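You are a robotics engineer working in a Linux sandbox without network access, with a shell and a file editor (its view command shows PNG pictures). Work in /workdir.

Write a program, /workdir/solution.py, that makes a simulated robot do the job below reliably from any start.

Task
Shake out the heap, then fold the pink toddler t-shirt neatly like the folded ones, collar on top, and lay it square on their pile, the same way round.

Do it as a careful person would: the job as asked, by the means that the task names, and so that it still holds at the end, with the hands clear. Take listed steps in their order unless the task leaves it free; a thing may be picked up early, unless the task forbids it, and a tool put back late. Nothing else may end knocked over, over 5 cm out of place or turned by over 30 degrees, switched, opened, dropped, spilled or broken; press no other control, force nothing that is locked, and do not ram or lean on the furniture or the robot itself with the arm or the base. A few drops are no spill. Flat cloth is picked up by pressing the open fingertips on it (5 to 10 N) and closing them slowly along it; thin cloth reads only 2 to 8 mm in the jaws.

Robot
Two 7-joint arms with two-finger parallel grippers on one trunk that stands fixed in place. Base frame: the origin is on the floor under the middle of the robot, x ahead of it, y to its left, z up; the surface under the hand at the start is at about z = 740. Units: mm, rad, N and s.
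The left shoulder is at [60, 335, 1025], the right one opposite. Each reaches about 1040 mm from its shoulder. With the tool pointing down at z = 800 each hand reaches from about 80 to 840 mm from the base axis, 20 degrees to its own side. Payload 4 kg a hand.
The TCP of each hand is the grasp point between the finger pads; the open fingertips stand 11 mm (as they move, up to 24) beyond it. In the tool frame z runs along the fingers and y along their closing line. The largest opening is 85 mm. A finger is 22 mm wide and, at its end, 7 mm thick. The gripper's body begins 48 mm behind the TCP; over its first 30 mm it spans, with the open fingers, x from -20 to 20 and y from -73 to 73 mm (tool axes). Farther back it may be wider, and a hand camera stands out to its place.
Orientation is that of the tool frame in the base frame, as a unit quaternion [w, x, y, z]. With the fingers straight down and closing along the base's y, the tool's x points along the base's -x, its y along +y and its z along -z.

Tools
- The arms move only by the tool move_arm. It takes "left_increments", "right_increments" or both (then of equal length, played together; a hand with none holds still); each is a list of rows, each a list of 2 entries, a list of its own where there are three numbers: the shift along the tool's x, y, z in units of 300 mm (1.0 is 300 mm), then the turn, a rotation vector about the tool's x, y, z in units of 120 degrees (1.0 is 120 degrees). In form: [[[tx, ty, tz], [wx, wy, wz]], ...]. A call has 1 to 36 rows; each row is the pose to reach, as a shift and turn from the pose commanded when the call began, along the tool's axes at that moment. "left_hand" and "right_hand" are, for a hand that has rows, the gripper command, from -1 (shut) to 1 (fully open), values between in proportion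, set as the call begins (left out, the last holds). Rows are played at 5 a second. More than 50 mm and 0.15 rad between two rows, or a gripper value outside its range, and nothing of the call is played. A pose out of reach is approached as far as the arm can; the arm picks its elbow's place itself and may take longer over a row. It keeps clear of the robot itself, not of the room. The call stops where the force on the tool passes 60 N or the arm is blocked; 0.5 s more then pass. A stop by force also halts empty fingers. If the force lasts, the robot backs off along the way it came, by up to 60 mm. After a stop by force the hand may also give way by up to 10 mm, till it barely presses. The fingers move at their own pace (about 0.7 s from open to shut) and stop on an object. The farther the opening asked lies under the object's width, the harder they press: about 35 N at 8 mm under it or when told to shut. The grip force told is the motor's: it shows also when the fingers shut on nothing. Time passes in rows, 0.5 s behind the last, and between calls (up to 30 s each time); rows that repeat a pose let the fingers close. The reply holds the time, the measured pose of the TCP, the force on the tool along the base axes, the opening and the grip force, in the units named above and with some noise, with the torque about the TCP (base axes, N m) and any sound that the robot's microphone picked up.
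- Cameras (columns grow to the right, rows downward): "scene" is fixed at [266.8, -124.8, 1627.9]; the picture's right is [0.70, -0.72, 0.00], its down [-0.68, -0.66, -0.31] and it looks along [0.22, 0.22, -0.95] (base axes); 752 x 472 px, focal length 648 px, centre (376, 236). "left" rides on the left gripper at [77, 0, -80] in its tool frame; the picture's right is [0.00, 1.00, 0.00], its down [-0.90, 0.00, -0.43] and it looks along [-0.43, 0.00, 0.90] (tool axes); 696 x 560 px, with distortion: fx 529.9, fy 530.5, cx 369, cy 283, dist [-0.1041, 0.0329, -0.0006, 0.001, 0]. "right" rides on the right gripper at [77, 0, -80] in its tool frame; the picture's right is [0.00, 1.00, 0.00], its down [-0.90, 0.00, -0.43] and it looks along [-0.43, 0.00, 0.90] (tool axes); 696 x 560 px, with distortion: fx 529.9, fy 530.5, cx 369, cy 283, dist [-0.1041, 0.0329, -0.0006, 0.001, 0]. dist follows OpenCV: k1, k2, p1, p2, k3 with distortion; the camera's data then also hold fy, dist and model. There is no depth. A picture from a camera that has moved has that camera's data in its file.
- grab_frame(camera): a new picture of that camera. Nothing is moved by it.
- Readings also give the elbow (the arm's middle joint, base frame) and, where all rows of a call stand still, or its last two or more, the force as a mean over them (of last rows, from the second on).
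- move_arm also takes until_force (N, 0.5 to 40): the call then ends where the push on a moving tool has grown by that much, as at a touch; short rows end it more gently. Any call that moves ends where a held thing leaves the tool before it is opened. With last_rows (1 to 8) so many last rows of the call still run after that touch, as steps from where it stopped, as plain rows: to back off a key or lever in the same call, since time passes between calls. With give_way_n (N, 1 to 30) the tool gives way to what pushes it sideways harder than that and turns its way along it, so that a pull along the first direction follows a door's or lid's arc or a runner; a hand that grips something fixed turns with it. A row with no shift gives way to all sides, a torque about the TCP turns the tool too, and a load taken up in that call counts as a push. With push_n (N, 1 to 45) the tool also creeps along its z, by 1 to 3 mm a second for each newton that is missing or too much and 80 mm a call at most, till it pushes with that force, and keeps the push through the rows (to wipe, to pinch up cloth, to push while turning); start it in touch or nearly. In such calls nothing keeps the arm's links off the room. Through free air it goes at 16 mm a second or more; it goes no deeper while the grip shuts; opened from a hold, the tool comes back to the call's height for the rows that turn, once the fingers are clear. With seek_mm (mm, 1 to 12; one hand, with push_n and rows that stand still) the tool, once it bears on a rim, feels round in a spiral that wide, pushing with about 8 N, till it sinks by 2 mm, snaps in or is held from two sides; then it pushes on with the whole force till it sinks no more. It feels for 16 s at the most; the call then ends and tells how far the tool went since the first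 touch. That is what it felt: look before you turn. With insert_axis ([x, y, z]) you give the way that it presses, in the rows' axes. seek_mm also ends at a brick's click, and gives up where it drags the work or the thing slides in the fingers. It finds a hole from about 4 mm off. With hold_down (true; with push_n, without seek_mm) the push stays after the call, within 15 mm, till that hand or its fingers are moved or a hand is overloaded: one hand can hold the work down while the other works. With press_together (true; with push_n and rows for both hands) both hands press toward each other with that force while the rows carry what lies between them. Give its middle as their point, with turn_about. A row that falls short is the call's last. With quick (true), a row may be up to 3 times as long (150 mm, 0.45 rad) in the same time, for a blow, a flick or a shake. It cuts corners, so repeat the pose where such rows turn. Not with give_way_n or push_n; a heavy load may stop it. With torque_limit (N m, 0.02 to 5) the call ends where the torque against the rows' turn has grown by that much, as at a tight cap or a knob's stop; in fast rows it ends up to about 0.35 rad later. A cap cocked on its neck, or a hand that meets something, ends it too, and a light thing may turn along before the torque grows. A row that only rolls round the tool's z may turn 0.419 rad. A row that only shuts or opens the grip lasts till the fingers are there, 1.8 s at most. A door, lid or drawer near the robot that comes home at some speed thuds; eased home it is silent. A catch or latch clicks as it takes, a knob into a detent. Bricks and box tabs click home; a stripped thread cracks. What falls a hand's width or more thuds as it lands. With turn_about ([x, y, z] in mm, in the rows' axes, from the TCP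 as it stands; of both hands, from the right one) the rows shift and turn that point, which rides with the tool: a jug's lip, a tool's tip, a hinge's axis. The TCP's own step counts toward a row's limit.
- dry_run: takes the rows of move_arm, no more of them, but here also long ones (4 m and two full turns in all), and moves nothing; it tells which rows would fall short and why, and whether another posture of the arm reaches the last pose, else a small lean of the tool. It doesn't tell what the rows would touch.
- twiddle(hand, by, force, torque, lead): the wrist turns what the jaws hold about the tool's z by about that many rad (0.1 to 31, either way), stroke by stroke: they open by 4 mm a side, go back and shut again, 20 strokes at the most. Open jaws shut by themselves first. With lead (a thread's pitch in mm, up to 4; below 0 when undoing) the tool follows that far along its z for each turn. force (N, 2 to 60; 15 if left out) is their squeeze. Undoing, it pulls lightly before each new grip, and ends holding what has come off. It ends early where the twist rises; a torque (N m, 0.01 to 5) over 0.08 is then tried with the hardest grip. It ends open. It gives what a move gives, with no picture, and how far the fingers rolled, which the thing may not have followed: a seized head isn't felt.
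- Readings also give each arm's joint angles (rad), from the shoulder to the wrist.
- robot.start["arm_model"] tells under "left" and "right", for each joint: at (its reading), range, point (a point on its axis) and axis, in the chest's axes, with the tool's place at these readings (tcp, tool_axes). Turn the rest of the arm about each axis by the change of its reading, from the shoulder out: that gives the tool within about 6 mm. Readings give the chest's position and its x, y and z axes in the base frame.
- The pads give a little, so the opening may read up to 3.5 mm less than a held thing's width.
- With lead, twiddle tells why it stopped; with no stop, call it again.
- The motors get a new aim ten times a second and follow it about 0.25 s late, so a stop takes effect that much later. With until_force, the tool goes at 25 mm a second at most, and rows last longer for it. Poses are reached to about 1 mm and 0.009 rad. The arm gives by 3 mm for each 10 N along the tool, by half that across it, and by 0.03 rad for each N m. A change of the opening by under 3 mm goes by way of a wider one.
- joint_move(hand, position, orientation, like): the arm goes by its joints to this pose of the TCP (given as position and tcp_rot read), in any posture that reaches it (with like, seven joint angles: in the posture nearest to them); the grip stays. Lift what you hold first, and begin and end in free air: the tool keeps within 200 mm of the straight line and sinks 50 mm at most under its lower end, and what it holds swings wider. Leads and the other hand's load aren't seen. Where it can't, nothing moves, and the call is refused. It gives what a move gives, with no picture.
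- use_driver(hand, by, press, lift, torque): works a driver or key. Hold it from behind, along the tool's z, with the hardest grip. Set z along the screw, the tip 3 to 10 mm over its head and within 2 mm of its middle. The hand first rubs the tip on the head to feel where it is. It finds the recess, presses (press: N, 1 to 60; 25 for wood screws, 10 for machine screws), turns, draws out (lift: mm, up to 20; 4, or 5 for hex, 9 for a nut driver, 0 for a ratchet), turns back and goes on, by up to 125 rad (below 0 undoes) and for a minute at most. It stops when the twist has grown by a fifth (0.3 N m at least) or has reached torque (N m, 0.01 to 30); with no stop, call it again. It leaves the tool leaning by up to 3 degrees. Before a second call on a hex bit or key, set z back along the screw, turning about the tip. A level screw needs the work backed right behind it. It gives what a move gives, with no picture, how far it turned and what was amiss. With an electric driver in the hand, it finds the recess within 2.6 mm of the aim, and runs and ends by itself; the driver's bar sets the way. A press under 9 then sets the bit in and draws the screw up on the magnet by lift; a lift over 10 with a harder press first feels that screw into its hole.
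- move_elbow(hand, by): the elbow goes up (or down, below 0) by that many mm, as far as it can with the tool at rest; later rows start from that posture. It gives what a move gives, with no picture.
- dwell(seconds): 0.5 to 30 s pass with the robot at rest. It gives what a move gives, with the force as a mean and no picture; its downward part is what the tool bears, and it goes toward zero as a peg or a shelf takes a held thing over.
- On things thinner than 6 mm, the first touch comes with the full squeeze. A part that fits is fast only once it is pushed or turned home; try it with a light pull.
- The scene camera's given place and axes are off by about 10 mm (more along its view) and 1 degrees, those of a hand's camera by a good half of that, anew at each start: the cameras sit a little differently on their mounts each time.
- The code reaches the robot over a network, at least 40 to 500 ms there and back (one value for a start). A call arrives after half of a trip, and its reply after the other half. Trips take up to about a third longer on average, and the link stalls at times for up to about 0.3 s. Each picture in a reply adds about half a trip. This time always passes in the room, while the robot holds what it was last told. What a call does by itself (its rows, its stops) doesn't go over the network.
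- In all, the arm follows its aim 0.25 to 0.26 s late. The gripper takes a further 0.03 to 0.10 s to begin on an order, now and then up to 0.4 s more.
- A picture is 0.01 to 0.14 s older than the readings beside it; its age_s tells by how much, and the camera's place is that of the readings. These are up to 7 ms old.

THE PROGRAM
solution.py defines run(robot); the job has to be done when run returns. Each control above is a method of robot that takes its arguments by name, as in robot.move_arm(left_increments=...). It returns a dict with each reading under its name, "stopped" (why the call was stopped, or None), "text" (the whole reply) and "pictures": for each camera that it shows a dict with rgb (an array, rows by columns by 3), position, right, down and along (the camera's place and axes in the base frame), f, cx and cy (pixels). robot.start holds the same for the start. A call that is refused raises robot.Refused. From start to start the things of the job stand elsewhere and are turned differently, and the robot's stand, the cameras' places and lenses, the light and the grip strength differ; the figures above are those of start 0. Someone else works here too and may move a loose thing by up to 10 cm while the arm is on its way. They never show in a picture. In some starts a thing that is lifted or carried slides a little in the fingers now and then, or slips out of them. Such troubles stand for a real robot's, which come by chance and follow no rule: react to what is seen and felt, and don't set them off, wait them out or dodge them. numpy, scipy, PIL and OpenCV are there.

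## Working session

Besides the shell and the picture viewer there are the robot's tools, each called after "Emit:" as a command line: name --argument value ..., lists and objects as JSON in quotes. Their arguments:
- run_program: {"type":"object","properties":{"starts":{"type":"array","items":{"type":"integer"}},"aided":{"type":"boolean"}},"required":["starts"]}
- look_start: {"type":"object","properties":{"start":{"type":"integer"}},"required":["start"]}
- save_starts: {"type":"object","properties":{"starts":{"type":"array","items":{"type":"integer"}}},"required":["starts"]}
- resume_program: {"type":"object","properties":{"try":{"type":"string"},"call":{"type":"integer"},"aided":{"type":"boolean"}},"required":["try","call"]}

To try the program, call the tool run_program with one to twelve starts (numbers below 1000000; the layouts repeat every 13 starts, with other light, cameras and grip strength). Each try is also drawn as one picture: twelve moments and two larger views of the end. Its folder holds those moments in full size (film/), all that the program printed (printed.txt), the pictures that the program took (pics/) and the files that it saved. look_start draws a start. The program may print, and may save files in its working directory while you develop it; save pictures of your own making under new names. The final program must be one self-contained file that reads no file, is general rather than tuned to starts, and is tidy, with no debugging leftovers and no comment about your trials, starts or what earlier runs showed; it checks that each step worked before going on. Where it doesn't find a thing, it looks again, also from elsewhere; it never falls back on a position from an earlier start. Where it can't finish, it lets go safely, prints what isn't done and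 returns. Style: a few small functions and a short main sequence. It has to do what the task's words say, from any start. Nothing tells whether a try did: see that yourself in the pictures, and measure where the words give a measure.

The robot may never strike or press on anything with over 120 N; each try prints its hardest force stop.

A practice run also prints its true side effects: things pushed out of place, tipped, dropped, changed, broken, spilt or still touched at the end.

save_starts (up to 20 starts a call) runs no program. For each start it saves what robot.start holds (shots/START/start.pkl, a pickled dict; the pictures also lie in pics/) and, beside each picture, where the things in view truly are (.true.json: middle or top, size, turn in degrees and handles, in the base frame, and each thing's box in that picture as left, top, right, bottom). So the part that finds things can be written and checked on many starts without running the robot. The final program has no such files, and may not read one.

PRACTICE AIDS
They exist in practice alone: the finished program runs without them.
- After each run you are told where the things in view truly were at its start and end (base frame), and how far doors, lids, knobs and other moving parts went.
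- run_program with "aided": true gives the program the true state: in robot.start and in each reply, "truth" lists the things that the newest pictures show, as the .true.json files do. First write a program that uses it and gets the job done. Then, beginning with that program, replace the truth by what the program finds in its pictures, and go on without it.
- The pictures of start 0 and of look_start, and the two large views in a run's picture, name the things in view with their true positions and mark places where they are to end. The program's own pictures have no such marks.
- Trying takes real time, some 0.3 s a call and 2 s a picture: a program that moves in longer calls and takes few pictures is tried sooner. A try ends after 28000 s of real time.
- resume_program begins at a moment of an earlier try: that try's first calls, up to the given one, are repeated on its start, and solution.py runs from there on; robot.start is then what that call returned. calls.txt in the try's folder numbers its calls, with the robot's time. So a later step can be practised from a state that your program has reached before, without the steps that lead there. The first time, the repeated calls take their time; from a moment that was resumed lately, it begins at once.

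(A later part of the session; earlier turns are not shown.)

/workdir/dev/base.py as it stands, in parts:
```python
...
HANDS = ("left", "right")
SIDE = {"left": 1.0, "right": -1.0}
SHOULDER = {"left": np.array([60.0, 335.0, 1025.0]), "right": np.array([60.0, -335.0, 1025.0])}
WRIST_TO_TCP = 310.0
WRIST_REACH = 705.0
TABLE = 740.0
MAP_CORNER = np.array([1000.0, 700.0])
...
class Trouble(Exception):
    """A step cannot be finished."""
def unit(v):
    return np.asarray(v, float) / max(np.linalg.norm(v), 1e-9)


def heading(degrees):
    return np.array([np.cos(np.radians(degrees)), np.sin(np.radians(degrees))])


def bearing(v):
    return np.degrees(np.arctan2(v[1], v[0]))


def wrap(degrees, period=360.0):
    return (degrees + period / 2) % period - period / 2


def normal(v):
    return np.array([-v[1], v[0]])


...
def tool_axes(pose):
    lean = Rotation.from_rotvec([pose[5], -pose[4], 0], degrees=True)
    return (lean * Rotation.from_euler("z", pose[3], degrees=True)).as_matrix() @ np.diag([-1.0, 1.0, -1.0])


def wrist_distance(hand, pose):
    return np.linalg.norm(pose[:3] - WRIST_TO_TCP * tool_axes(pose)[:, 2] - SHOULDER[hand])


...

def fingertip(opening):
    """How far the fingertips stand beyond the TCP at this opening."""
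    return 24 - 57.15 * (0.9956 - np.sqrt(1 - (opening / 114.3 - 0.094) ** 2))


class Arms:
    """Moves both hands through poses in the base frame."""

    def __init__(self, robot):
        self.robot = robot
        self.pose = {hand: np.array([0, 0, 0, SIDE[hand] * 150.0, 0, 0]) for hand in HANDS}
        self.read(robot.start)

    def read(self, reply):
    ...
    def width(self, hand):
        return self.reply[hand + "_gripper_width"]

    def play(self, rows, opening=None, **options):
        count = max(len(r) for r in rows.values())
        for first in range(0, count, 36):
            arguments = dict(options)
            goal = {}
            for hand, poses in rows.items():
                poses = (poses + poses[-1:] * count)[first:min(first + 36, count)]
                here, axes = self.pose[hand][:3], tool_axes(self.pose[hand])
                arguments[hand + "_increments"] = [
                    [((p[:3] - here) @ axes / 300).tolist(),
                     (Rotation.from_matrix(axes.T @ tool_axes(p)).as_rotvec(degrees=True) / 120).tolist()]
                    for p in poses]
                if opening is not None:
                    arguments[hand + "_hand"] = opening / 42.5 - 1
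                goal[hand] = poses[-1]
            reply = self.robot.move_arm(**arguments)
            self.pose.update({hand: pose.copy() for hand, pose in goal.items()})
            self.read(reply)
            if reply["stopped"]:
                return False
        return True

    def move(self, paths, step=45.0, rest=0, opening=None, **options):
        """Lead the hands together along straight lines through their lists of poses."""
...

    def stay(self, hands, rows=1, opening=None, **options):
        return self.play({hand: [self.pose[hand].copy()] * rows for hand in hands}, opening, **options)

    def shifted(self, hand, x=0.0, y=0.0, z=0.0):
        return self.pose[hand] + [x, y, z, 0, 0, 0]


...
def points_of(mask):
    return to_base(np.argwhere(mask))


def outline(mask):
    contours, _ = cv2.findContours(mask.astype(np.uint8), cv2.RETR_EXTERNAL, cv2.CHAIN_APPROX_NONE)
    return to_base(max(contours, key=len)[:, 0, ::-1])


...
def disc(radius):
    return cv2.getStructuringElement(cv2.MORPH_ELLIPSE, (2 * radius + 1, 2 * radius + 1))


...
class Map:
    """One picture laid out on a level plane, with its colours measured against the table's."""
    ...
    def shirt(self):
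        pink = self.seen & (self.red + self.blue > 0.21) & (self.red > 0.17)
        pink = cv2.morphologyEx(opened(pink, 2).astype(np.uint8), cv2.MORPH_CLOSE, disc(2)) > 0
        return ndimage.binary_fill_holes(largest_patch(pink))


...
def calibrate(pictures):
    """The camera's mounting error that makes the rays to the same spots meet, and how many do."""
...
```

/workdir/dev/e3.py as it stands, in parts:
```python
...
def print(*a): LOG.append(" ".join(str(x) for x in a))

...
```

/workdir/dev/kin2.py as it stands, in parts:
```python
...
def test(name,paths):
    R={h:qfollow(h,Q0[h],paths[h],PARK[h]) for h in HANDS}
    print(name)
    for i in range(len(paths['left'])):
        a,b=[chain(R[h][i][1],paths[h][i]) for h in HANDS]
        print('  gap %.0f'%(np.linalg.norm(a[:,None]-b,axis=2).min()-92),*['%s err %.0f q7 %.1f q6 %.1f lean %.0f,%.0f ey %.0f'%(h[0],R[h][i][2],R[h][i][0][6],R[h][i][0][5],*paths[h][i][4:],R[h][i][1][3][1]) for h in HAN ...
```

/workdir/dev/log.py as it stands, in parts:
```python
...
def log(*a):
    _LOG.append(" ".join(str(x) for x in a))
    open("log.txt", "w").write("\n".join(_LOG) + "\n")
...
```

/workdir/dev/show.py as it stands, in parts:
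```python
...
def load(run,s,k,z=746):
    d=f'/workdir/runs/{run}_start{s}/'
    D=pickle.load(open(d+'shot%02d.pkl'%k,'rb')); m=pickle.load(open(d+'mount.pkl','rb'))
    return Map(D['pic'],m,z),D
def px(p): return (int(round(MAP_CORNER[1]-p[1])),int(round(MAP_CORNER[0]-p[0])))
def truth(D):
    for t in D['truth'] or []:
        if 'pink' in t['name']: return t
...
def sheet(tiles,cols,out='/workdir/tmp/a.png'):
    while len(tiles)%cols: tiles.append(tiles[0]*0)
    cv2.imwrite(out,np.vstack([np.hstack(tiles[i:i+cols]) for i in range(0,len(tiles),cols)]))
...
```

```bash
cd /workdir && cat dev/kin.py dev/kin2.py; cat shots/0/pics/*scene.true.json | head -120
```

```text
import pickle, numpy as np
from scipy.spatial.transform import Rotation as Rot
from scipy.optimize import least_squares
DOWN = np.diag([-1.0, 1.0, -1.0])
def Rz(d): return Rot.from_euler("z", d, degrees=True).as_matrix()
def Ry(d): return Rot.from_euler("y", d, degrees=True).as_matrix()
def Rx(d): return Rot.from_euler("x", d, degrees=True).as_matrix()
def down(yaw): return Rz(yaw) @ DOWN
def model(s=3):
    return pickle.load(open(f'/workdir/shots/{s}/start.pkl','rb'))['arm_model']
def rod(a,t):
    K=np.array([[0,-a[2],a[1]],[a[2],0,-a[0]],[-a[1],a[0],0]]); return np.eye(3)+np.sin(t)*K+(1-np.cos(t))*K@K
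def fk(m,q):
    R=np.eye(3); t=np.array([0,0,1024.8]); pts=[]; axs=[]
    for i in range(7):
        p=np.array(m['point'][i]); a=np.array(m['axis'][i]); a=a/np.linalg.norm(a)
        pts.append(R@p+t); axs.append(R@a)
        Q=rod(a,q[i]-m['at'][i])
        t=t+R@(p-Q@p); R=R@Q
    return R@np.array(m['tcp'])+t, R@np.array(m['tool_axes']).T, np.array(pts), np.array(axs)
def ik(m,q,p,R,it=60):
    q=np.array(q,float); lo,hi=np.array(m['range']).T
    for _ in range(it):
        P,Q,pts,axs=fk(m,q)
        e=np.r_[(p-P)/300,Rot.from_matrix(R@Q.T).as_rotvec()]
        if np.abs(e).max()<1e-3: break
        J=np.vstack([np.cross(axs,P-pts).T/300,axs.T])
        w=np.ones(7)
        for _ in range(3):
            Jw=J*w
            dq=w*(Jw.T@np.linalg.solve(Jw@Jw.T+1e-3*np.eye(6),e))
            bad=((q+dq>hi)|(q+dq<lo))&(w>0)
            if not bad.any(): break
            w[bad]=0
        q=np.clip(q+dq*min(1,0.2/np.abs(dq).max()),lo,hi)
    P,Q,pts,axs=fk(m,q)
    return q,np.linalg.norm(p-P),np.linalg.norm(Rot.from_matrix(R@Q.T).as_rotvec()),pts
def follow(m,ways,q=None,verbose=True):
    q=np.array(m['at']) if q is None else q
    for p,R in ways:
        p=np.array(p,float); P,Q,_,_=fk(m,q); rv=Rot.from_matrix(Q.T@R).as_rotvec()
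        n=int(max(np.linalg.norm(p-P)/40,np.linalg.norm(rv)/.13))+1; worst=0; ey=-1e9; zmax=0
        for k in range(1,n+1):
            q,e,a,pts=ik(m,q,P+(p-P)*k/n,Q@Rot.from_rotvec(rv*k/n).as_matrix()); worst=max(worst,e+300*a); ey=max(ey,np.abs(pts[:,1]).max()); zmax=max(zmax,pts[:,2].max())
        if verbose: print(np.round(p),'err %.0f worst %.0f'%(e+300*a,worst),np.round(q,2),'elbow',np.round(pts[3]),'wrist',np.round(pts[5]),'ymax %.0f zmax %.0f'%(ey,zmax))
    return q
import kin, numpy as np
exec(open('/workdir/dev/base.py').read())
M=kin.model()
def qfollow(h,q,poses,start):
    cur=np.array(start,float); worst=0; qs=[]
    for p in poses:
        n=int(max(np.linalg.norm((p-cur)[:3])/40,np.linalg.norm((p-cur)[3:])/8))+1
        for k in range(1,n+1):
            s=cur+(p-cur)*k/n; q,e,a,pts=kin.ik(M[h],q,s[:3],tool_axes(s)); worst=max(worst,e+300*a)
        cur=p; qs.append((q.copy(),pts,worst))
    return qs
def chain(pts,p):
    L=[pts[1],pts[3],pts[5],p[:3]-100*tool_axes(p)[:,2]]
    return np.vstack([np.linspace(a,b,15) for a,b in zip(L,L[1:])])
PARK = {"left": np.array([520, 330, 1050, 180, 0, 0.0]), "right": np.array([500, -480, 1000, -180, 0, 0.0])}
Q0={h:qfollow(h,np.array(M[h]['at']),[PARK[h]],np.r_[np.array(M[h]['tcp'])+[0,0,1025],0,0,0])[-1][0] for h in HANDS}
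def test(name,paths):
    R={h:qfollow(h,Q0[h],paths[h],PARK[h]) for h in HANDS}
    print(name)
    for i in range(len(paths['left'])):
        a,b=[chain(R[h][i][1],paths[h][i]) for h in HANDS]
        print('  gap %.0f'%(np.linalg.norm(a[:,None]-b,axis=2).min()-92),*['%s err %.0f q7 %.1f q6 %.1f lean %.0f,%.0f ey %.0f'%(h[0],R[h][i][2],R[h][i][0][6],R[h][i][0][5],*paths[h][i][4:],R[h][i][1][3][1]) for h in HANDS],sep=' | ')
{"time_s": 0.0, "things": [{"name": "pink toddler t-shirt", "centre": [502.0, -29.0, 759.0], "corners": [[401.0, -14.0, 748.0], [495.0, -153.0, 743.0], [620.0, 7.0, 742.0], [473.0, 72.0, 750.0]], "top_z": 799.0, "own_corners": [[484.0, -30.0, 741.0], [522.0, 65.0, 749.0], [499.0, 11.0, 750.0], [483.0, -128.0, 741.0]], "lies_open": 0.32, "neck": [607.0, 26.0, 742.0], "box": [377, 185, 510, 333]}, {"name": "folded toddler t-shirt", "centre": [628.0, 321.0, 776.0], "size": [163.0, 178.0, 20.0], "yaw": -103.0, "tilt": 0, "foot_top_z": [766.0, 786.0], "box": [266, 36, 398, 109]}, {"name": "folded toddler t-shirt", "centre": [637.0, 315.0, 756.0], "size": [163.0, 178.0, 20.0], "yaw": -106.0, "tilt": 0, "foot_top_z": [744.0, 768.0], "box": [310, 82, 375, 110]}, {"name": "shirt board", "centre": [635.0, 325.0, 743.0], "size": [200.0, 240.0, 6.0], "yaw": -104.0, "tilt": 0, "foot_top_z": [740.0, 746.0], "box": [237, 29, 432, 144]}]}
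```

```bash
cd /workdir && python3 dev/show.py 006 0,1,2,3,4,5,6,7,8,9,10,11 7,8 300 6
```

```text
(no output)
```

View /workdir/tmp/a.png

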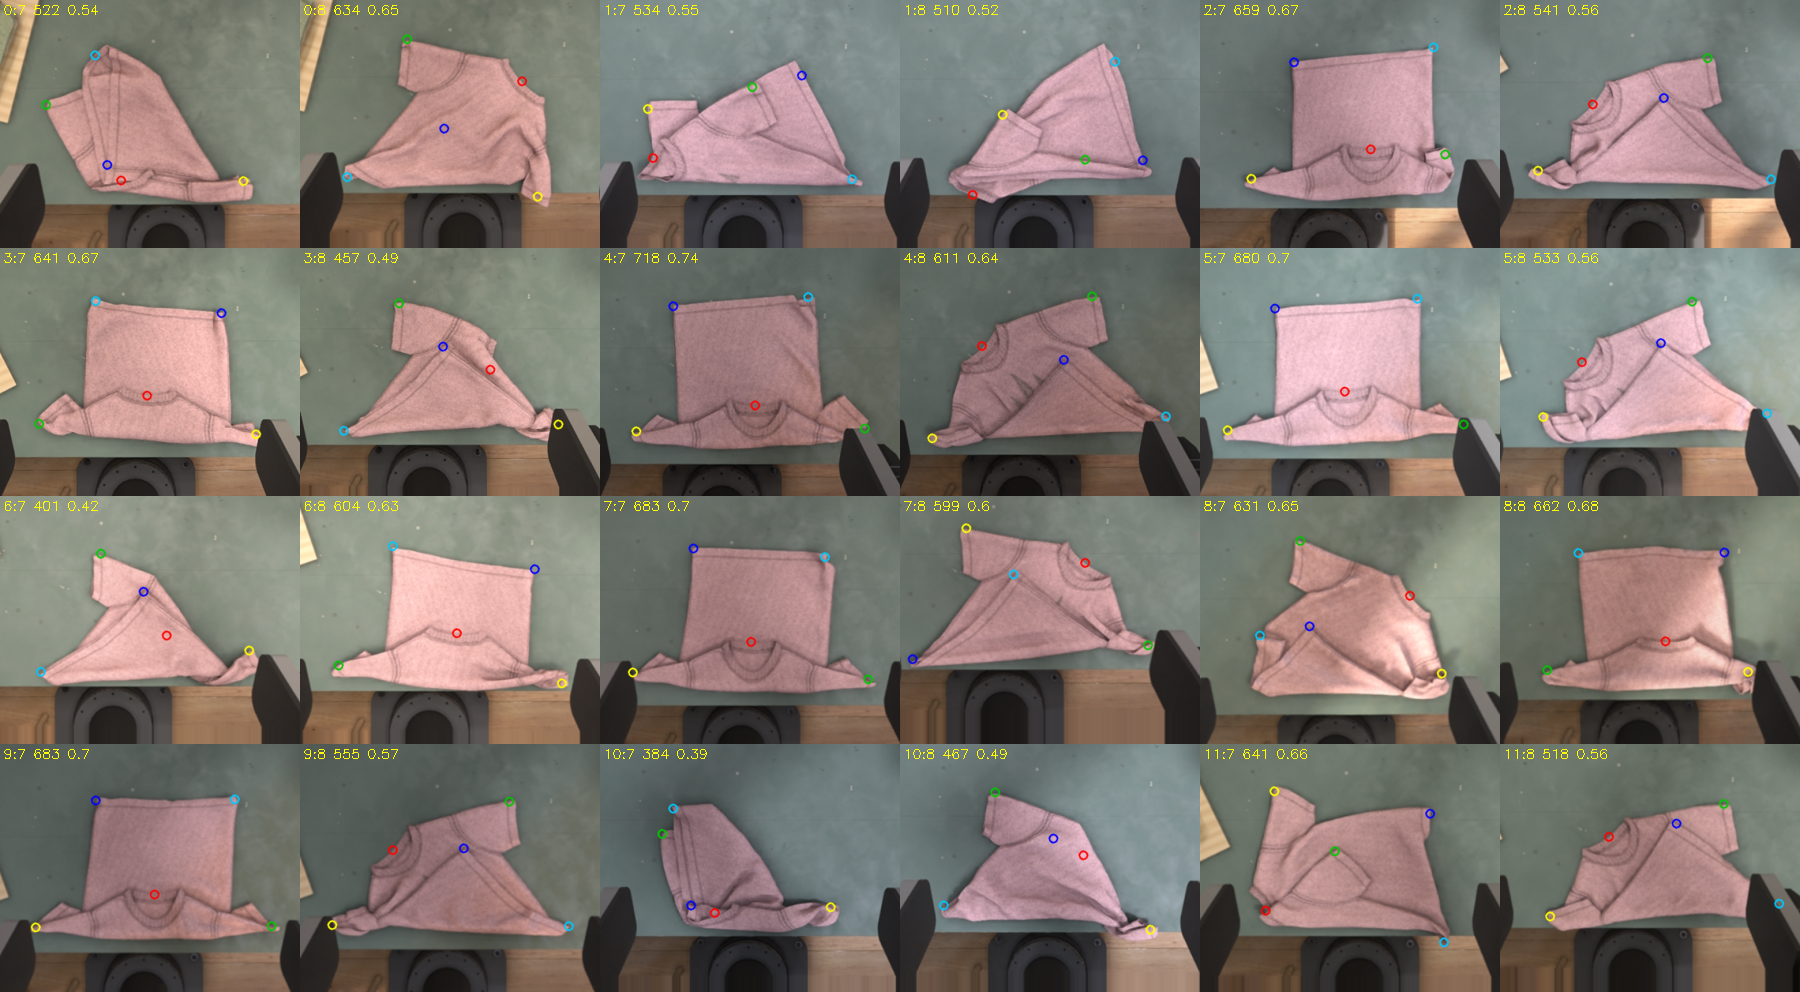

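View /workdir/start0/pics/000_scene.png

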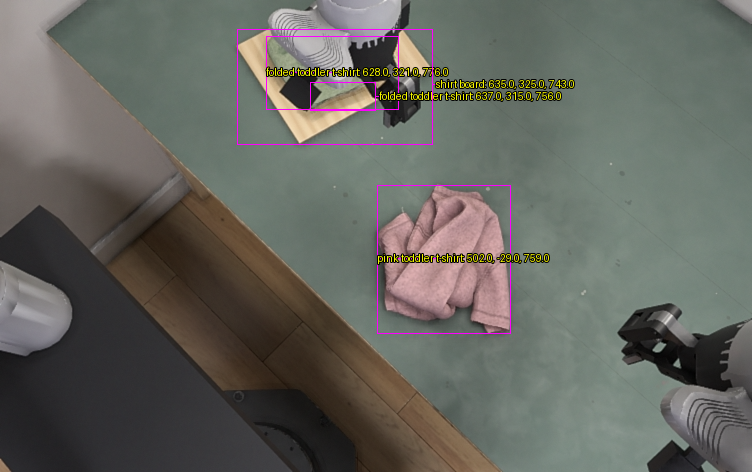

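```bash
cd /workdir && cat > tmp/p.py <<'E'
import sys; sys.path.insert(0,'dev')
from show import *
T=[]
for s in range(12):
    M,D=load('006',s,2,785)
    t=[t for t in D['truth'] if 'folded' in t['name']]; t=max(t,key=lambda t:t['centre'][2])
    im=cv2.getRectSubPix(M.rgb[:,:,::-1].copy(),(340,340),px(t['centre']))
    cv2.putText(im,f"{s} {t['centre'][:2]} {t['yaw']}",(3,14),0,.45,(0,255,255),1)
    T.append(im)
sheet(T,4)
E
python3 tmp/p.py
```

```text
(no output)
```

View /workdir/tmp/a.png

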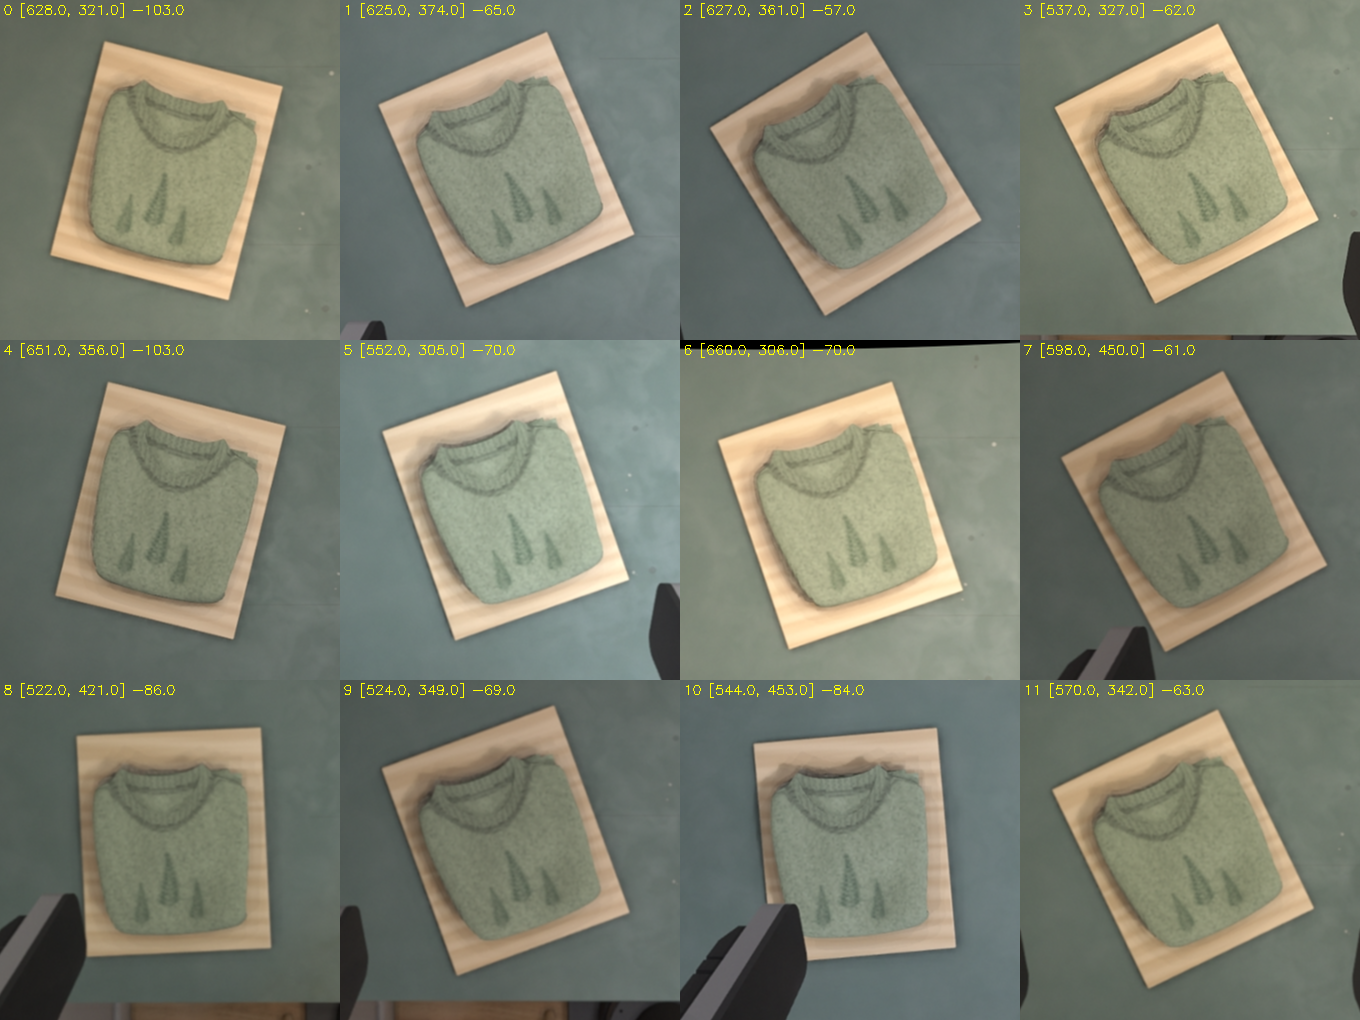

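```bash
cd /workdir && grep -h "t=" runs/003_start3/log.txt 2>/dev/null | awk 'NR%12==0' | cut -c1-70 | tail -5; grep -h "t=" runs/006_start3/log.txt | awk 'NR%12==0' | cut -c1-70; python3 - <<'E'
import pickle
m=pickle.load(open('/workdir/shots/3/start.pkl','rb'))['arm_model']
print(m['left']['range'])
E
cat > dev/see.py <<'E'


# ---------------------------------------------------------------- the shirt in a map

class Frame:
    """Coordinates on a shirt: u across it (to the left), v toward its collar."""

    def __init__(self, origin, along):
        self.origin, self.along = np.array(origin, float), unit(along)
        self.across = normal(self.along)

    def at(self, uv):
        return self.origin + np.asarray(uv, float) @ [self.across, self.along]

    def of(self, xy):
        return (xy - self.origin) @ np.transpose([self.across, self.along])

    def sample(self, image, us, vs):
        grid = np.dstack(np.meshgrid(np.arange(*us), np.arange(*vs)))
        spots = (MAP_CORNER - self.at(grid))[..., ::-1].astype(np.float32)
        return cv2.remap(image.astype(np.float32), spots, None, cv2.INTER_LINEAR)


def tips(mask, radius=25):
    """The outline's corners, sharpest first."""
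    rim = outline(mask)
    fill = cv2.filter2D(mask.astype(np.float32), -1, disc(radius) / disc(radius).sum())
    fill = fill[tuple((MAP_CORNER - rim).astype(int).T)]
    found = []
    for i in np.argsort(fill):
        if (fill[i] < 0.42 or not found) and all(np.linalg.norm(rim[i] - p) > 30 for p in found):
            found.append(rim[i])
    return found


def find_hem(mask):
    """The frame at the middle of a hem that lies free, with its two corners, or None."""
    best, least = None, 0.08
    for left, right in permutations(tips(mask), 2):
        half = np.linalg.norm(left - right) / 2
        if 108 < half < 138:
            frame = Frame((left + right) / 2, normal(right - left))
            misfit = 1 - frame.sample(mask, (14 - half, half - 14), (14, 130)).mean()
            misfit += frame.sample(mask, (-half, half), (-35, -18)).mean()
            misfit += sum(frame.sample(mask, (u, u + 15), (-15, 120)).mean() for u in (half + 20, -half - 35)) / 2
            if misfit < least:
                best, least = (frame, [left, right]), misfit
    return best
E
sed -i '1i from itertools import permutations\n' dev/base.py
cat > tmp/p.py <<'E'
import sys; sys.path.insert(0,'dev')
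from show import *
import show
exec(open('dev/see.py').read())
for s in range(12):
  for k in (4,5,6,7,8):
    M,D=load('006',s,k); h=find_hem(M.shirt())
    if h: print(s,k,np.round(h[1]).tolist(),truth(D)['own_corners'][:2])
E
python3 tmp/p.py
```

```text
#16 hang_by_one<run t=32.5 r=157 | r [539, -288, 775] F[0.3, 0.5, 0.4]
#29 shake<hang_by_two t=59.8 r=333 | l [579, 167, 1140] F[1.1, -1.9, -
#42 through<hang_by_two t=86.9 r=539 | l [579, 130, 1140] F[0.9, -1.1,
#55 through<hang_by_two t=117.6 r=736 | l [578, 166, 1137] F[-0.3, -2.
[[-3.05433, 3.05433], [-2.19911, 2.19911], [-3.05433, 3.05433], [0.03491, 2.53073], [-3.05433, 3.05433], [-2.04204, 2.04204], [-3.05433, 3.05433]]
1 8 [[393.0, -216.0], [617.0, -132.0]] [[415.0, -201.0, 745.0], [586.0, -153.0, 742.0]]
2 7 [[629.0, -195.0], [604.0, 49.0]] [[605.0, 45.0, 742.0], [631.0, -197.0, 743.0]]
3 7 [[604.0, -173.0], [630.0, 53.0]] [[604.0, -168.0, 751.0], [625.0, 50.0, 742.0]]
4 7 [[640.0, -176.0], [626.0, 69.0]] [[626.0, 69.0, 742.0], [642.0, -165.0, 748.0]]
5 7 [[627.0, -176.0], [611.0, 75.0]] [[612.0, 76.0, 742.0], [629.0, -171.0, 751.0]]
6 6 [[569.0, -195.0], [610.0, 54.0]] [[571.0, -196.0, 749.0], [614.0, 53.0, 744.0]]
6 8 [[559.0, -194.0], [598.0, 51.0]] [[562.0, -196.0, 747.0], [602.0, 50.0, 742.0]]
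7 7 [[614.0, -161.0], [625.0, 70.0]] [[624.0, 70.0, 742.0], [609.0, -158.0, 752.0]]
8 6 [[618.0, -184.0], [614.0, 71.0]] [[620.0, -182.0, 748.0], [617.0, 71.0, 742.0]]
8 7 [[653.0, 47.0], [401.0, 127.0]] [[505.0, 24.0, 756.0], [489.0, 110.0, 758.0]]
8 8 [[606.0, -170.0], [604.0, 84.0]] [[607.0, -169.0, 749.0], [606.0, 84.0, 749.0]]
9 7 [[625.0, -175.0], [622.0, 66.0]] [[619.0, 68.0, 742.0], [621.0, -173.0, 746.0]]
11 7 [[573.0, -139.0], [609.0, 130.0]] [[564.0, -139.0, 742.0], [341.0, -163.0, 747.0]]
```

```bash
cd /workdir && python3 - <<'E'
s=open('dev/base.py').read()
s=s.replace('''            self.pose.update({hand: pose.copy() for hand, pose in goal.items()})
            self.read(reply)
''','''            if options.get("quick") and any(np.linalg.norm(reply[h + "_position"] - goal[h][:3]) > 3 for h in goal):
                reply = dict(self.robot.dwell(seconds=0.7), stopped=reply["stopped"])
            self.pose.update({hand: pose.copy() for hand, pose in goal.items()})
            self.read(reply)
''')
a=s.index('def wrist_distance'); b=s.index('def fingertip')
s=s[:a]+s[b:]
s=s.replace('''class Arms:''','''def pose_at(hand, tip, yaw, lean=(0.0, 0.0)):
    """The pose with the shut fingertips at this point, leaning on as far as the arm's reach demands."""
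    pose = np.array([*tip, yaw, *lean], float)
    away = unit(pose[:2] - SHOULDER[hand][:2])
    while np.linalg.norm(tip - WRIST_TO_TIP * tool_axes(pose)[:, 2] - SHOULDER[hand]) > WRIST_REACH:
        if np.linalg.norm(pose[4:]) > 70:
            raise Trouble("a place is out of reach")
        pose[4:] += away / 2
    pose[:3] -= fingertip(0) * tool_axes(pose)[:, 2]
    return pose


def poses_at(tips, yaws):
    """Poses for one hand or both; the wrists of two hands lean apart where they would come close."""
    lean = 0.0
    if len(tips) == 2:
        gap = np.subtract(tips["left"], tips["right"])
        lean = np.degrees(np.arcsin(np.clip((170 + 0.4 * abs(gap[0]) - gap[1]) / 2 / WRIST_TO_TIP, 0, 0.6)))
    return {hand: pose_at(hand, np.array(tip), yaws[hand], (0, -SIDE[hand] * lean)) for hand, tip in tips.items()}


class Arms:''')
s=s.replace('WRIST_TO_TCP = 310.0','WRIST_TO_TIP = 334.0')
s=s.replace('''    def stay(self''','''    def carry(self, stations, yaws=None, **options):
        """Lead the fingertips through stations, each a point for every hand, turning evenly to the yaws."""
        first = {hand: self.pose[hand][3] for hand in stations[0]}
        yaws = yaws or first
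        poses = [poses_at(tips, {h: first[h] + (yaws[h] - first[h]) * (k + 1) / len(stations) for h in first})
                 for k, tips in enumerate(stations)]
        return self.move({hand: [p[hand] for p in poses] for hand in first}, **options)

    def tip(self, hand):
        return self.pose[hand][:3] + fingertip(0) * tool_axes(self.pose[hand])[:, 2]

    def stay(self''')
s=s.replace('from itertools import permutations','from itertools import permutations, product')
open('dev/base.py','w').write(s)
E
cat > dev/e5.py <<'E'


OVERVIEW = np.array([520, -50, 1240, 180, 25, 0.0])
PARK = {"left": np.array([520, 330, 1050, 180, 0, 0.0]), "right": np.array([500, -480, 1000, -180, 0, 0.0])}
SURVEY = [np.array([580, 290, 1080, 90, 0, -10.0]), np.array([540, 330, 1150, 180, 25, 0.0]), np.array([540, 180, 1100, 260, 0, 15.0]), OVERVIEW]
YAW_RANGE = (25, 300)
MIDDLE = -70.0
V = {}


def snap(arms):
    return arms.robot.grab_frame(camera="left")["pictures"]["left"]


def survey(arms):
    pictures = [arms.robot.start["pictures"]["left"]]
    for pose in SURVEY:
        arms.move({"left": [pose], "right": [PARK["right"]]}, step=90, quick=True, rest=1)
        pictures.append(snap(arms))
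    mount, n = calibrate(pictures)
    log("mount", np.round(mount, 4).tolist(), n)
    _pickle.dump(mount, open("mount.pkl", "wb"))
    return mount, pictures[-1]


def withdraw(arms):
    paths = {}
    for hand in HANDS:
        paths[hand] = [arms.pose[hand]]
        tip = arms.tip(hand)
        if tip[2] < 900:
            clear = pose_at(hand, np.r_[tip[:2] + [0, SIDE[hand] * 60], tip[2] + 130], arms.pose[hand][3], arms.pose[hand][4:])
            paths[hand] = [arms.shifted(hand, z=50), clear]
    arms.move(paths, step=50, quick=True)


def look(arms, mount, pose=OVERVIEW, z=TABLE + 5):
    withdraw(arms)
    arms.move({"left": [pose], "right": [PARK["right"]]}, step=90, quick=True, rest=1, opening=85)
    return Map(snap(arms), mount, z)


def hand_spheres(pose):
    local = np.array([[0, 0, 0], [0, 35, -50], [0, -35, -50], [77, 0, -90], [0, 0, -120], [45, 0, -160], [0, 0, -200], [0, 0, -300.0]])
    return pose[:3] + local @ tool_axes(pose).T, np.array([25, 30, 30, 28, 45, 45, 48, 50.0])


def clearance(a, b):
    (p, r), (q, s) = hand_spheres(a), hand_spheres(b)
    return np.min(np.linalg.norm(p[:, None] - q, axis=2) - r[:, None] - s)


def grip_poses(spots, closings, z, turn, upright=False):
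    tips = {h: np.r_[xy, z] for h, xy in spots.items()}
    leaning = poses_at(tips, {h: 0 for h in tips})
    if upright:
        leaning = {h: pose_at(h, tips[h], 0) for h in tips}
    options = []
    for hand, pose in leaning.items():
        yaw = bearing(pose[4:]) if np.linalg.norm(pose[4:]) > 3 else bearing(closings[hand]) + 90
        options.append([pose + [0, 0, 0, yaw + 180 * k, 0, 0] for k in range(-3, 4)])

    def cost(poses):
        total = 10 * max(0, 50 - clearance(*poses)) if len(poses) == 2 else 0
        for hand, pose in zip(spots, poses):
            for yaw in SIDE[hand] * (pose[3] + np.array([0, turn])):
                total += 20 * max(0, YAW_RANGE[0] - yaw, yaw - YAW_RANGE[1]) + 0.1 * abs(yaw - 170)
            total += 10 * max(0, z + 95 - hand_spheres(pose)[0][3, 2])
        return total

    return dict(zip(spots, min(product(*options), key=cost)))


def pinch(arms, spots, closings, turn=0.0, opening=40, push=6, upright=False, floor=TABLE):
    poses = grip_poses(spots, closings, floor, turn, upright)
    log("pinch", {h: np.round(p).tolist() for h, p in poses.items()}, round(clearance(*poses.values())) if len(poses) == 2 else "")
    paths = {h: [PARK[h]] for h in HANDS}
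    for hand, pose in poses.items():
        pose[2] += 3 + 11 * np.sin(np.radians(np.linalg.norm(pose[4:])))
        paths[hand] = [pose_at(hand, np.r_[spots[hand] + [0, SIDE[hand] * 110], 960], pose[3], pose[4:]), pose + [0, 0, 90, 0, 0, 0]]
    if "left" not in spots:
        arms.move({"left": paths.pop("left")}, step=90, quick=True)
    arms.move(paths, step=90, quick=True, opening=opening, rest=1)
    arms.move({h: [p] for h, p in poses.items()}, step=30)
    for _ in range(3):
        arms.stay(spots, 3, push_n=push)
        if all(arms.reply[h + "_force"][2] > 3 for h in spots):
            break
    arms.stay(spots, opening=0, push_n=push)
    if all(arms.width(h) > 1.5 for h in spots):
        return True
    log("MISSED")
    let_go(arms, spots)
    return False


def shake(arms, hands, stroke=70, times=2):
    arms.play({h: [arms.shifted(h, z=-stroke), arms.shifted(h)] * times + [arms.shifted(h)] for h in hands}, quick=True)


def let_go(arms, hands, opening=40):
    arms.stay(hands, opening=opening)


def corner_spot(mask, tip, inset=16):
    pts = points_of(mask)
    inward = unit(pts[np.linalg.norm(pts - tip, axis=1) < 45].mean(0) - tip)
    return tip + inset * inward, inward


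def hang_by_one(arms, mask, tip):
    xy, inward = corner_spot(mask, tip)
    if not pinch(arms, {"right": xy}, {"right": normal(inward)}):
        return False
    arms.carry([{"right": p} for p in (np.r_[xy, 880], (560, 60, 1165))])
    shake(arms, ["right"])
    arms.carry([{"right": p} for p in ((560, 120, 1125), (560, -290, 751))])
    let_go(arms, ["right"])
    return True


def hang_by_two(arms, mask, corners, lay=(830, 440), drop=345, closing=None, longest=460):
    corners = sorted(corners, key=lambda p: -p[1])
    spots, closings = {}, {}
    for h, tip in zip(HANDS, corners):
        spots[h], inward = corner_spot(mask, tip)
        closings[h] = normal(inward) if closing is None else closing
    chord = spots["left"] - spots["right"]
    turn = wrap(90 - bearing(chord))
    if not pinch(arms, spots, closings, turn):
        return False
    span = np.linalg.norm(chord) - 10
    mid = (spots["left"] + spots["right"]) / 2

    def pair(centre, z, t=1.0):
        return {h: np.r_[centre + SIDE[h] * heading(90 - turn * (1 - t)) * span / 2, z] for h in HANDS}

    top = np.array([580, MIDDLE])
    arms.carry([pair(mid, 830, 0)])
    arms.carry([pair((mid + top) / 2, 980, 0.5), pair(top, 1125)], {h: arms.pose[h][3] + turn for h in HANDS})
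    span = longest
    arms.carry([pair(top, 1125)], until_force=3, step=5)
    span = arms.tip("left")[1] - arms.tip("right")[1] - 10
    log("span", span)
    arms.carry([pair(top, 1125)])
    shake(arms, HANDS)
    arms.carry([pair(np.array([lay[0], MIDDLE]), TABLE + drop), pair(np.array([lay[1], MIDDLE]), TABLE + 8)])
    let_go(arms, HANDS)
    return True


def fold(arms, spots, goals, closing, turn_up=1.0, upright=False, opening=40, end=14):
    if not pinch(arms, spots, {h: closing for h in spots}, upright=upright, opening=opening):
        return False
    stations = []
    for angle in np.radians([15, 40, 65, 90, 115, 140, 165, 180]):
        stations.append({h: np.r_[spots[h] + (goals[h] - spots[h]) * (1 - np.cos(angle)) / 2,
                                  TABLE + end * min(1, angle) + turn_up * np.linalg.norm(goals[h] - spots[h]) / 2 * np.sin(angle)] for h in spots})
    arms.carry(stations, step=20)
    let_go(arms, spots, 30)
    return True


def side_fold(arms, mount, frame, side, mask):
    uv = frame.of(points_of(mask)) * [side, 1]
    hem = uv[(uv[:, 1] > 8) & (uv[:, 1] < 25)]
    hem = np.array([hem[:, 0].max() - V["inset"], 17])
    sleeve = uv[uv[:, 1] > 160]
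    sleeve = sleeve[np.argmax(sleeve @ [1, 0.15])] - [V["inset"] + 6, 0]
    log("side fold", side, hem, sleeve)
    own, other = ("left", "right") if side * frame.across[1] > 0 else ("right", "left")
    grips = {own: sleeve, other: hem} if frame.along[0] > 0 else {own: hem, other: sleeve}
    spots = {h: frame.at(grips[h] * [side, 1]) for h in HANDS}
    goals = {h: frame.at([side * (2 * 76 - grips[h][0]), grips[h][1]]) for h in HANDS}
    if V["side"] == "both-x":
        fold(arms, spots, goals, frame.along, V["up"], opening=V["open"])
    elif V["side"] == "both-y":
        fold(arms, spots, goals, frame.across, V["up"], upright=True, opening=V["open"])
    else:
        for h in sorted(HANDS, key=lambda h: -grips[h][1]):
            fold(arms, {own: spots[h]}, {own: goals[h]}, frame.across, V["up"], opening=V["open"])
            withdraw(arms)


def variant(robot):
    table = {628: 0, 625: 1, 627: 2, 537: 3, 651: 4, 552: 5, 660: 6, 598: 7, 522: 8, 524: 9, 544: 10, 570: 11}
    x = max((t for t in robot.start["truth"] if "folded" in t["name"]), key=lambda t: t["centre"][2])["centre"][0] if any("folded" in t["name"] for t in robot.start["truth"]) else 0
    return table.get(int(x), int(robot.start["left_position"][0]) % 12)


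def run(robot):
    arms = Arms(robot)
    k = variant(robot)
    V.update(side=["both-x", "both-y", "single"][k % 3], up=[0.85, 0.55][k // 3 % 2], open=[40, 28][k // 6 % 2], inset=10)
    log("variant", k, V)
    mount, picture = survey(arms)
    mask = Map(picture, mount, TABLE + 6).shirt()
    hang_by_one(arms, mask, tips(mask, 35)[0])
    last = "one"
    for _ in range(7):
        mask = look(arms, mount).shirt()
        hem = find_hem(mask)
        log("area", mask.sum() / 100, "hem", hem and np.round(hem[1]).tolist())
        c = outline(mask)
        if last == "hem" and hem and mask.sum() > 76000:
            break
        if hem and last != "hem":
            hang_by_two(arms, mask, hem[1], (810, 430), 335, [None, hem[0].along, hem[0].across][k // 2 % 3], 300)
            last = "hem"
        elif last == "two":
            far = c[np.argmax(c[:, 0])]
            ends = [c[np.argmax(c @ [-0.5, s])] for s in (1, -1)]
            hang_by_two(arms, mask, [far, max(ends, key=lambda p: np.linalg.norm(p - far))])
        else:
            d = np.linalg.norm(c[::3, None] - c[::3], axis=2)
            hang_by_two(arms, mask, c[::3][list(np.unravel_index(d.argmax(), d.shape))])
            last = "two"
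    else:
        return
    frame = hem[0]
    for side in (1, -1):
        side_fold(arms, mount, frame, side, mask)
        mask = look(arms, mount).shirt()
    uv = frame.of(points_of(mask))
    low = uv[uv[:, 1] < 40]
    grips = {"left": [low[:, 0].max() - 20, low[:, 1].min() + 14], "right": [low[:, 0].min() + 20, low[:, 1].min() + 14]}
    fold(arms, {h: frame.at(grips[h]) for h in HANDS}, {h: frame.at([grips[h][0], 300]) for h in HANDS}, frame.along if k % 2 else frame.across, 0.85, end=22)
    look(arms, mount)
E
cat dev/base.py dev/see.py dev/e5.py dev/log.py > solution.py
cat > tmp/p.py <<'E'
import sys; sys.path.insert(0,'dev')
import kin2, numpy as np
src=open('solution.py').read().split('# ---- development')[0]
exec(src); log=print
fr=Frame((420,-70),(1,0))
for side in (1,-1):
  for upright in (False,True):
    own, other = ("left", "right") if side>0 else ("right","left")
    g={own:np.array([195,248.]),other:np.array([116,17.])}
    spots={h:fr.at(g[h]*[side,1]) for h in HANDS}; goals={h:fr.at([side*(152-g[h][0]),g[h][1]]) for h in HANDS}
    P=grip_poses(spots,{h:fr.across for h in HANDS},740,0,upright)
    print({h:np.round(p).tolist() for h,p in P.items()})
    st=[P]+[poses_at({h:np.r_[spots[h]+(goals[h]-spots[h])*t,750+np.linalg.norm(goals[h]-spots[h])/2*np.sin(np.pi*t)] for h in HANDS},{h:P[h][3] for h in HANDS}) for t in (.05,.5,1)]
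    kin2.test(f'{side} {upright}',{h:[s[h] for s in st] for h in HANDS})
E
python3 tmp/p.py
```

```text
{'left': [668.0, 132.0, 763.0, 90.0, 0.0, -16.0], 'right': [437.0, 39.0, 763.0, -90.0, 0.0, 16.0]}
1 False
  gap 182 | l err 0 q7 1.3 q6 0.9 lean 0,-16 ey 329 | r err 0 q7 0.7 q6 0.4 lean 0,16 ey -227
  gap 179 | l err 0 q7 1.3 q6 1.0 lean 0,-17 ey 326 | r err 1 q7 0.7 q6 0.5 lean 0,17 ey -240
  gap 169 | l err 0 q7 1.2 q6 1.1 lean 0,-23 ey 287 | r err 1 q7 0.8 q6 0.4 lean 0,23 ey -318
  gap 144 | l err 0 q7 1.2 q6 0.9 lean 0,-31 ey 236 | r err 1 q7 1.0 q6 0.2 lean 0,31 ey -395
{'left': [668.0, 125.0, 764.0, 180.0, 0.0, 0.0], 'right': [437.0, 46.0, 764.0, -180.0, 0.0, 0.0]}
1 True
  gap 83 | l err 0 q7 -0.3 q6 1.1 lean 0,0 ey 208 | r err 0 q7 -0.9 q6 0.8 lean 0,0 ey -124
  gap 179 | l err 0 q7 -0.1 q6 1.0 lean 0,-17 ey 285 | r err 0 q7 -0.6 q6 0.4 lean 0,17 ey -216
  gap 169 | l err 0 q7 -0.2 q6 1.1 lean 0,-23 ey 253 | r err 0 q7 -0.5 q6 0.4 lean 0,23 ey -294
  gap 144 | l err 0 q7 -0.2 q6 0.9 lean 0,-31 ey 205 | r err 0 q7 -0.3 q6 0.2 lean 0,31 ey -381
{'left': [437.0, -179.0, 763.0, 90.0, 0.0, -16.0], 'right': [668.0, -272.0, 763.0, -90.0, 0.0, 16.0]}
-1 False
  gap 182 | l err 0 q7 0.6 q6 0.6 lean 0,-16 ey 123 | r err 0 q7 1.5 q6 1.0 lean 0,16 ey -439
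  gap 179 | l err 0 q7 0.6 q6 0.6 lean 0,-17 ey 133 | r err 0 q7 1.5 q6 1.0 lean 0,17 ey -434
  gap 169 | l err 0 q7 0.7 q6 0.5 lean 0,-23 ey 199 | r err 0 q7 1.3 q6 1.1 lean 0,23 ey -396
  gap 144 | l err 0 q7 0.9 q6 0.2 lean 0,-31 ey 261 | r err 0 q7 1.3 q6 0.8 lean 0,31 ey -358
{'left': [437.0, -186.0, 764.0, 180.0, 0.0, 0.0], 'right': [668.0, -265.0, 764.0, -180.0, 0.0, 0.0]}
-1 True
  gap 77 | l err 0 q7 -0.9 q6 1.0 lean 0,0 ey 35 | r err 0 q7 -0.1 q6 1.0 lean 0,0 ey -308
  gap 179 | l err 0 q7 -0.7 q6 0.6 lean 0,-17 ey 108 | r err 0 q7 0.1 q6 1.0 lean 0,17 ey -388
  gap 169 | l err 0 q7 -0.6 q6 0.5 lean 0,-23 ey 173 | r err 0 q7 -0.1 q6 1.1 lean 0,23 ey -353
  gap 144 | l err 0 q7 -0.3 q6 0.2 lean 0,-31 ey 245 | r err 0 q7 -0.0 q6 0.8 lean 0,31 ey -319
```

```bash
cd /workdir && sed -i 's/(170 + 0.4 \* abs(gap\[0\]) - gap\[1\])/(170 - gap[1])/' dev/base.py && cat dev/base.py dev/see.py dev/e5.py dev/log.py > solution.py && python3 tmp/p.py | cut -c1-140 | head -6
```

```text
{'left': [668.0, 128.0, 764.0, 90.0, 0.0, -8.0], 'right': [437.0, 43.0, 764.0, -90.0, 0.0, 8.0]}
1 False
  gap 165 | l err 0 q7 1.2 q6 1.0 lean 0,-8 ey 290 | r err 0 q7 0.5 q6 0.6 lean 0,8 ey -195
  gap 163 | l err 0 q7 1.2 q6 1.0 lean 0,-9 ey 288 | r err 1 q7 0.6 q6 0.6 lean 0,9 ey -206
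  gap 153 | l err 0 q7 1.1 q6 1.2 lean 0,-15 ey 249 | r err 1 q7 0.7 q6 0.6 lean 0,15 ey -276
  gap 139 | l err 0 q7 1.1 q6 1.0 lean 0,-22 ey 193 | r err 1 q7 0.8 q6 0.3 lean 0,22 ey -336
```

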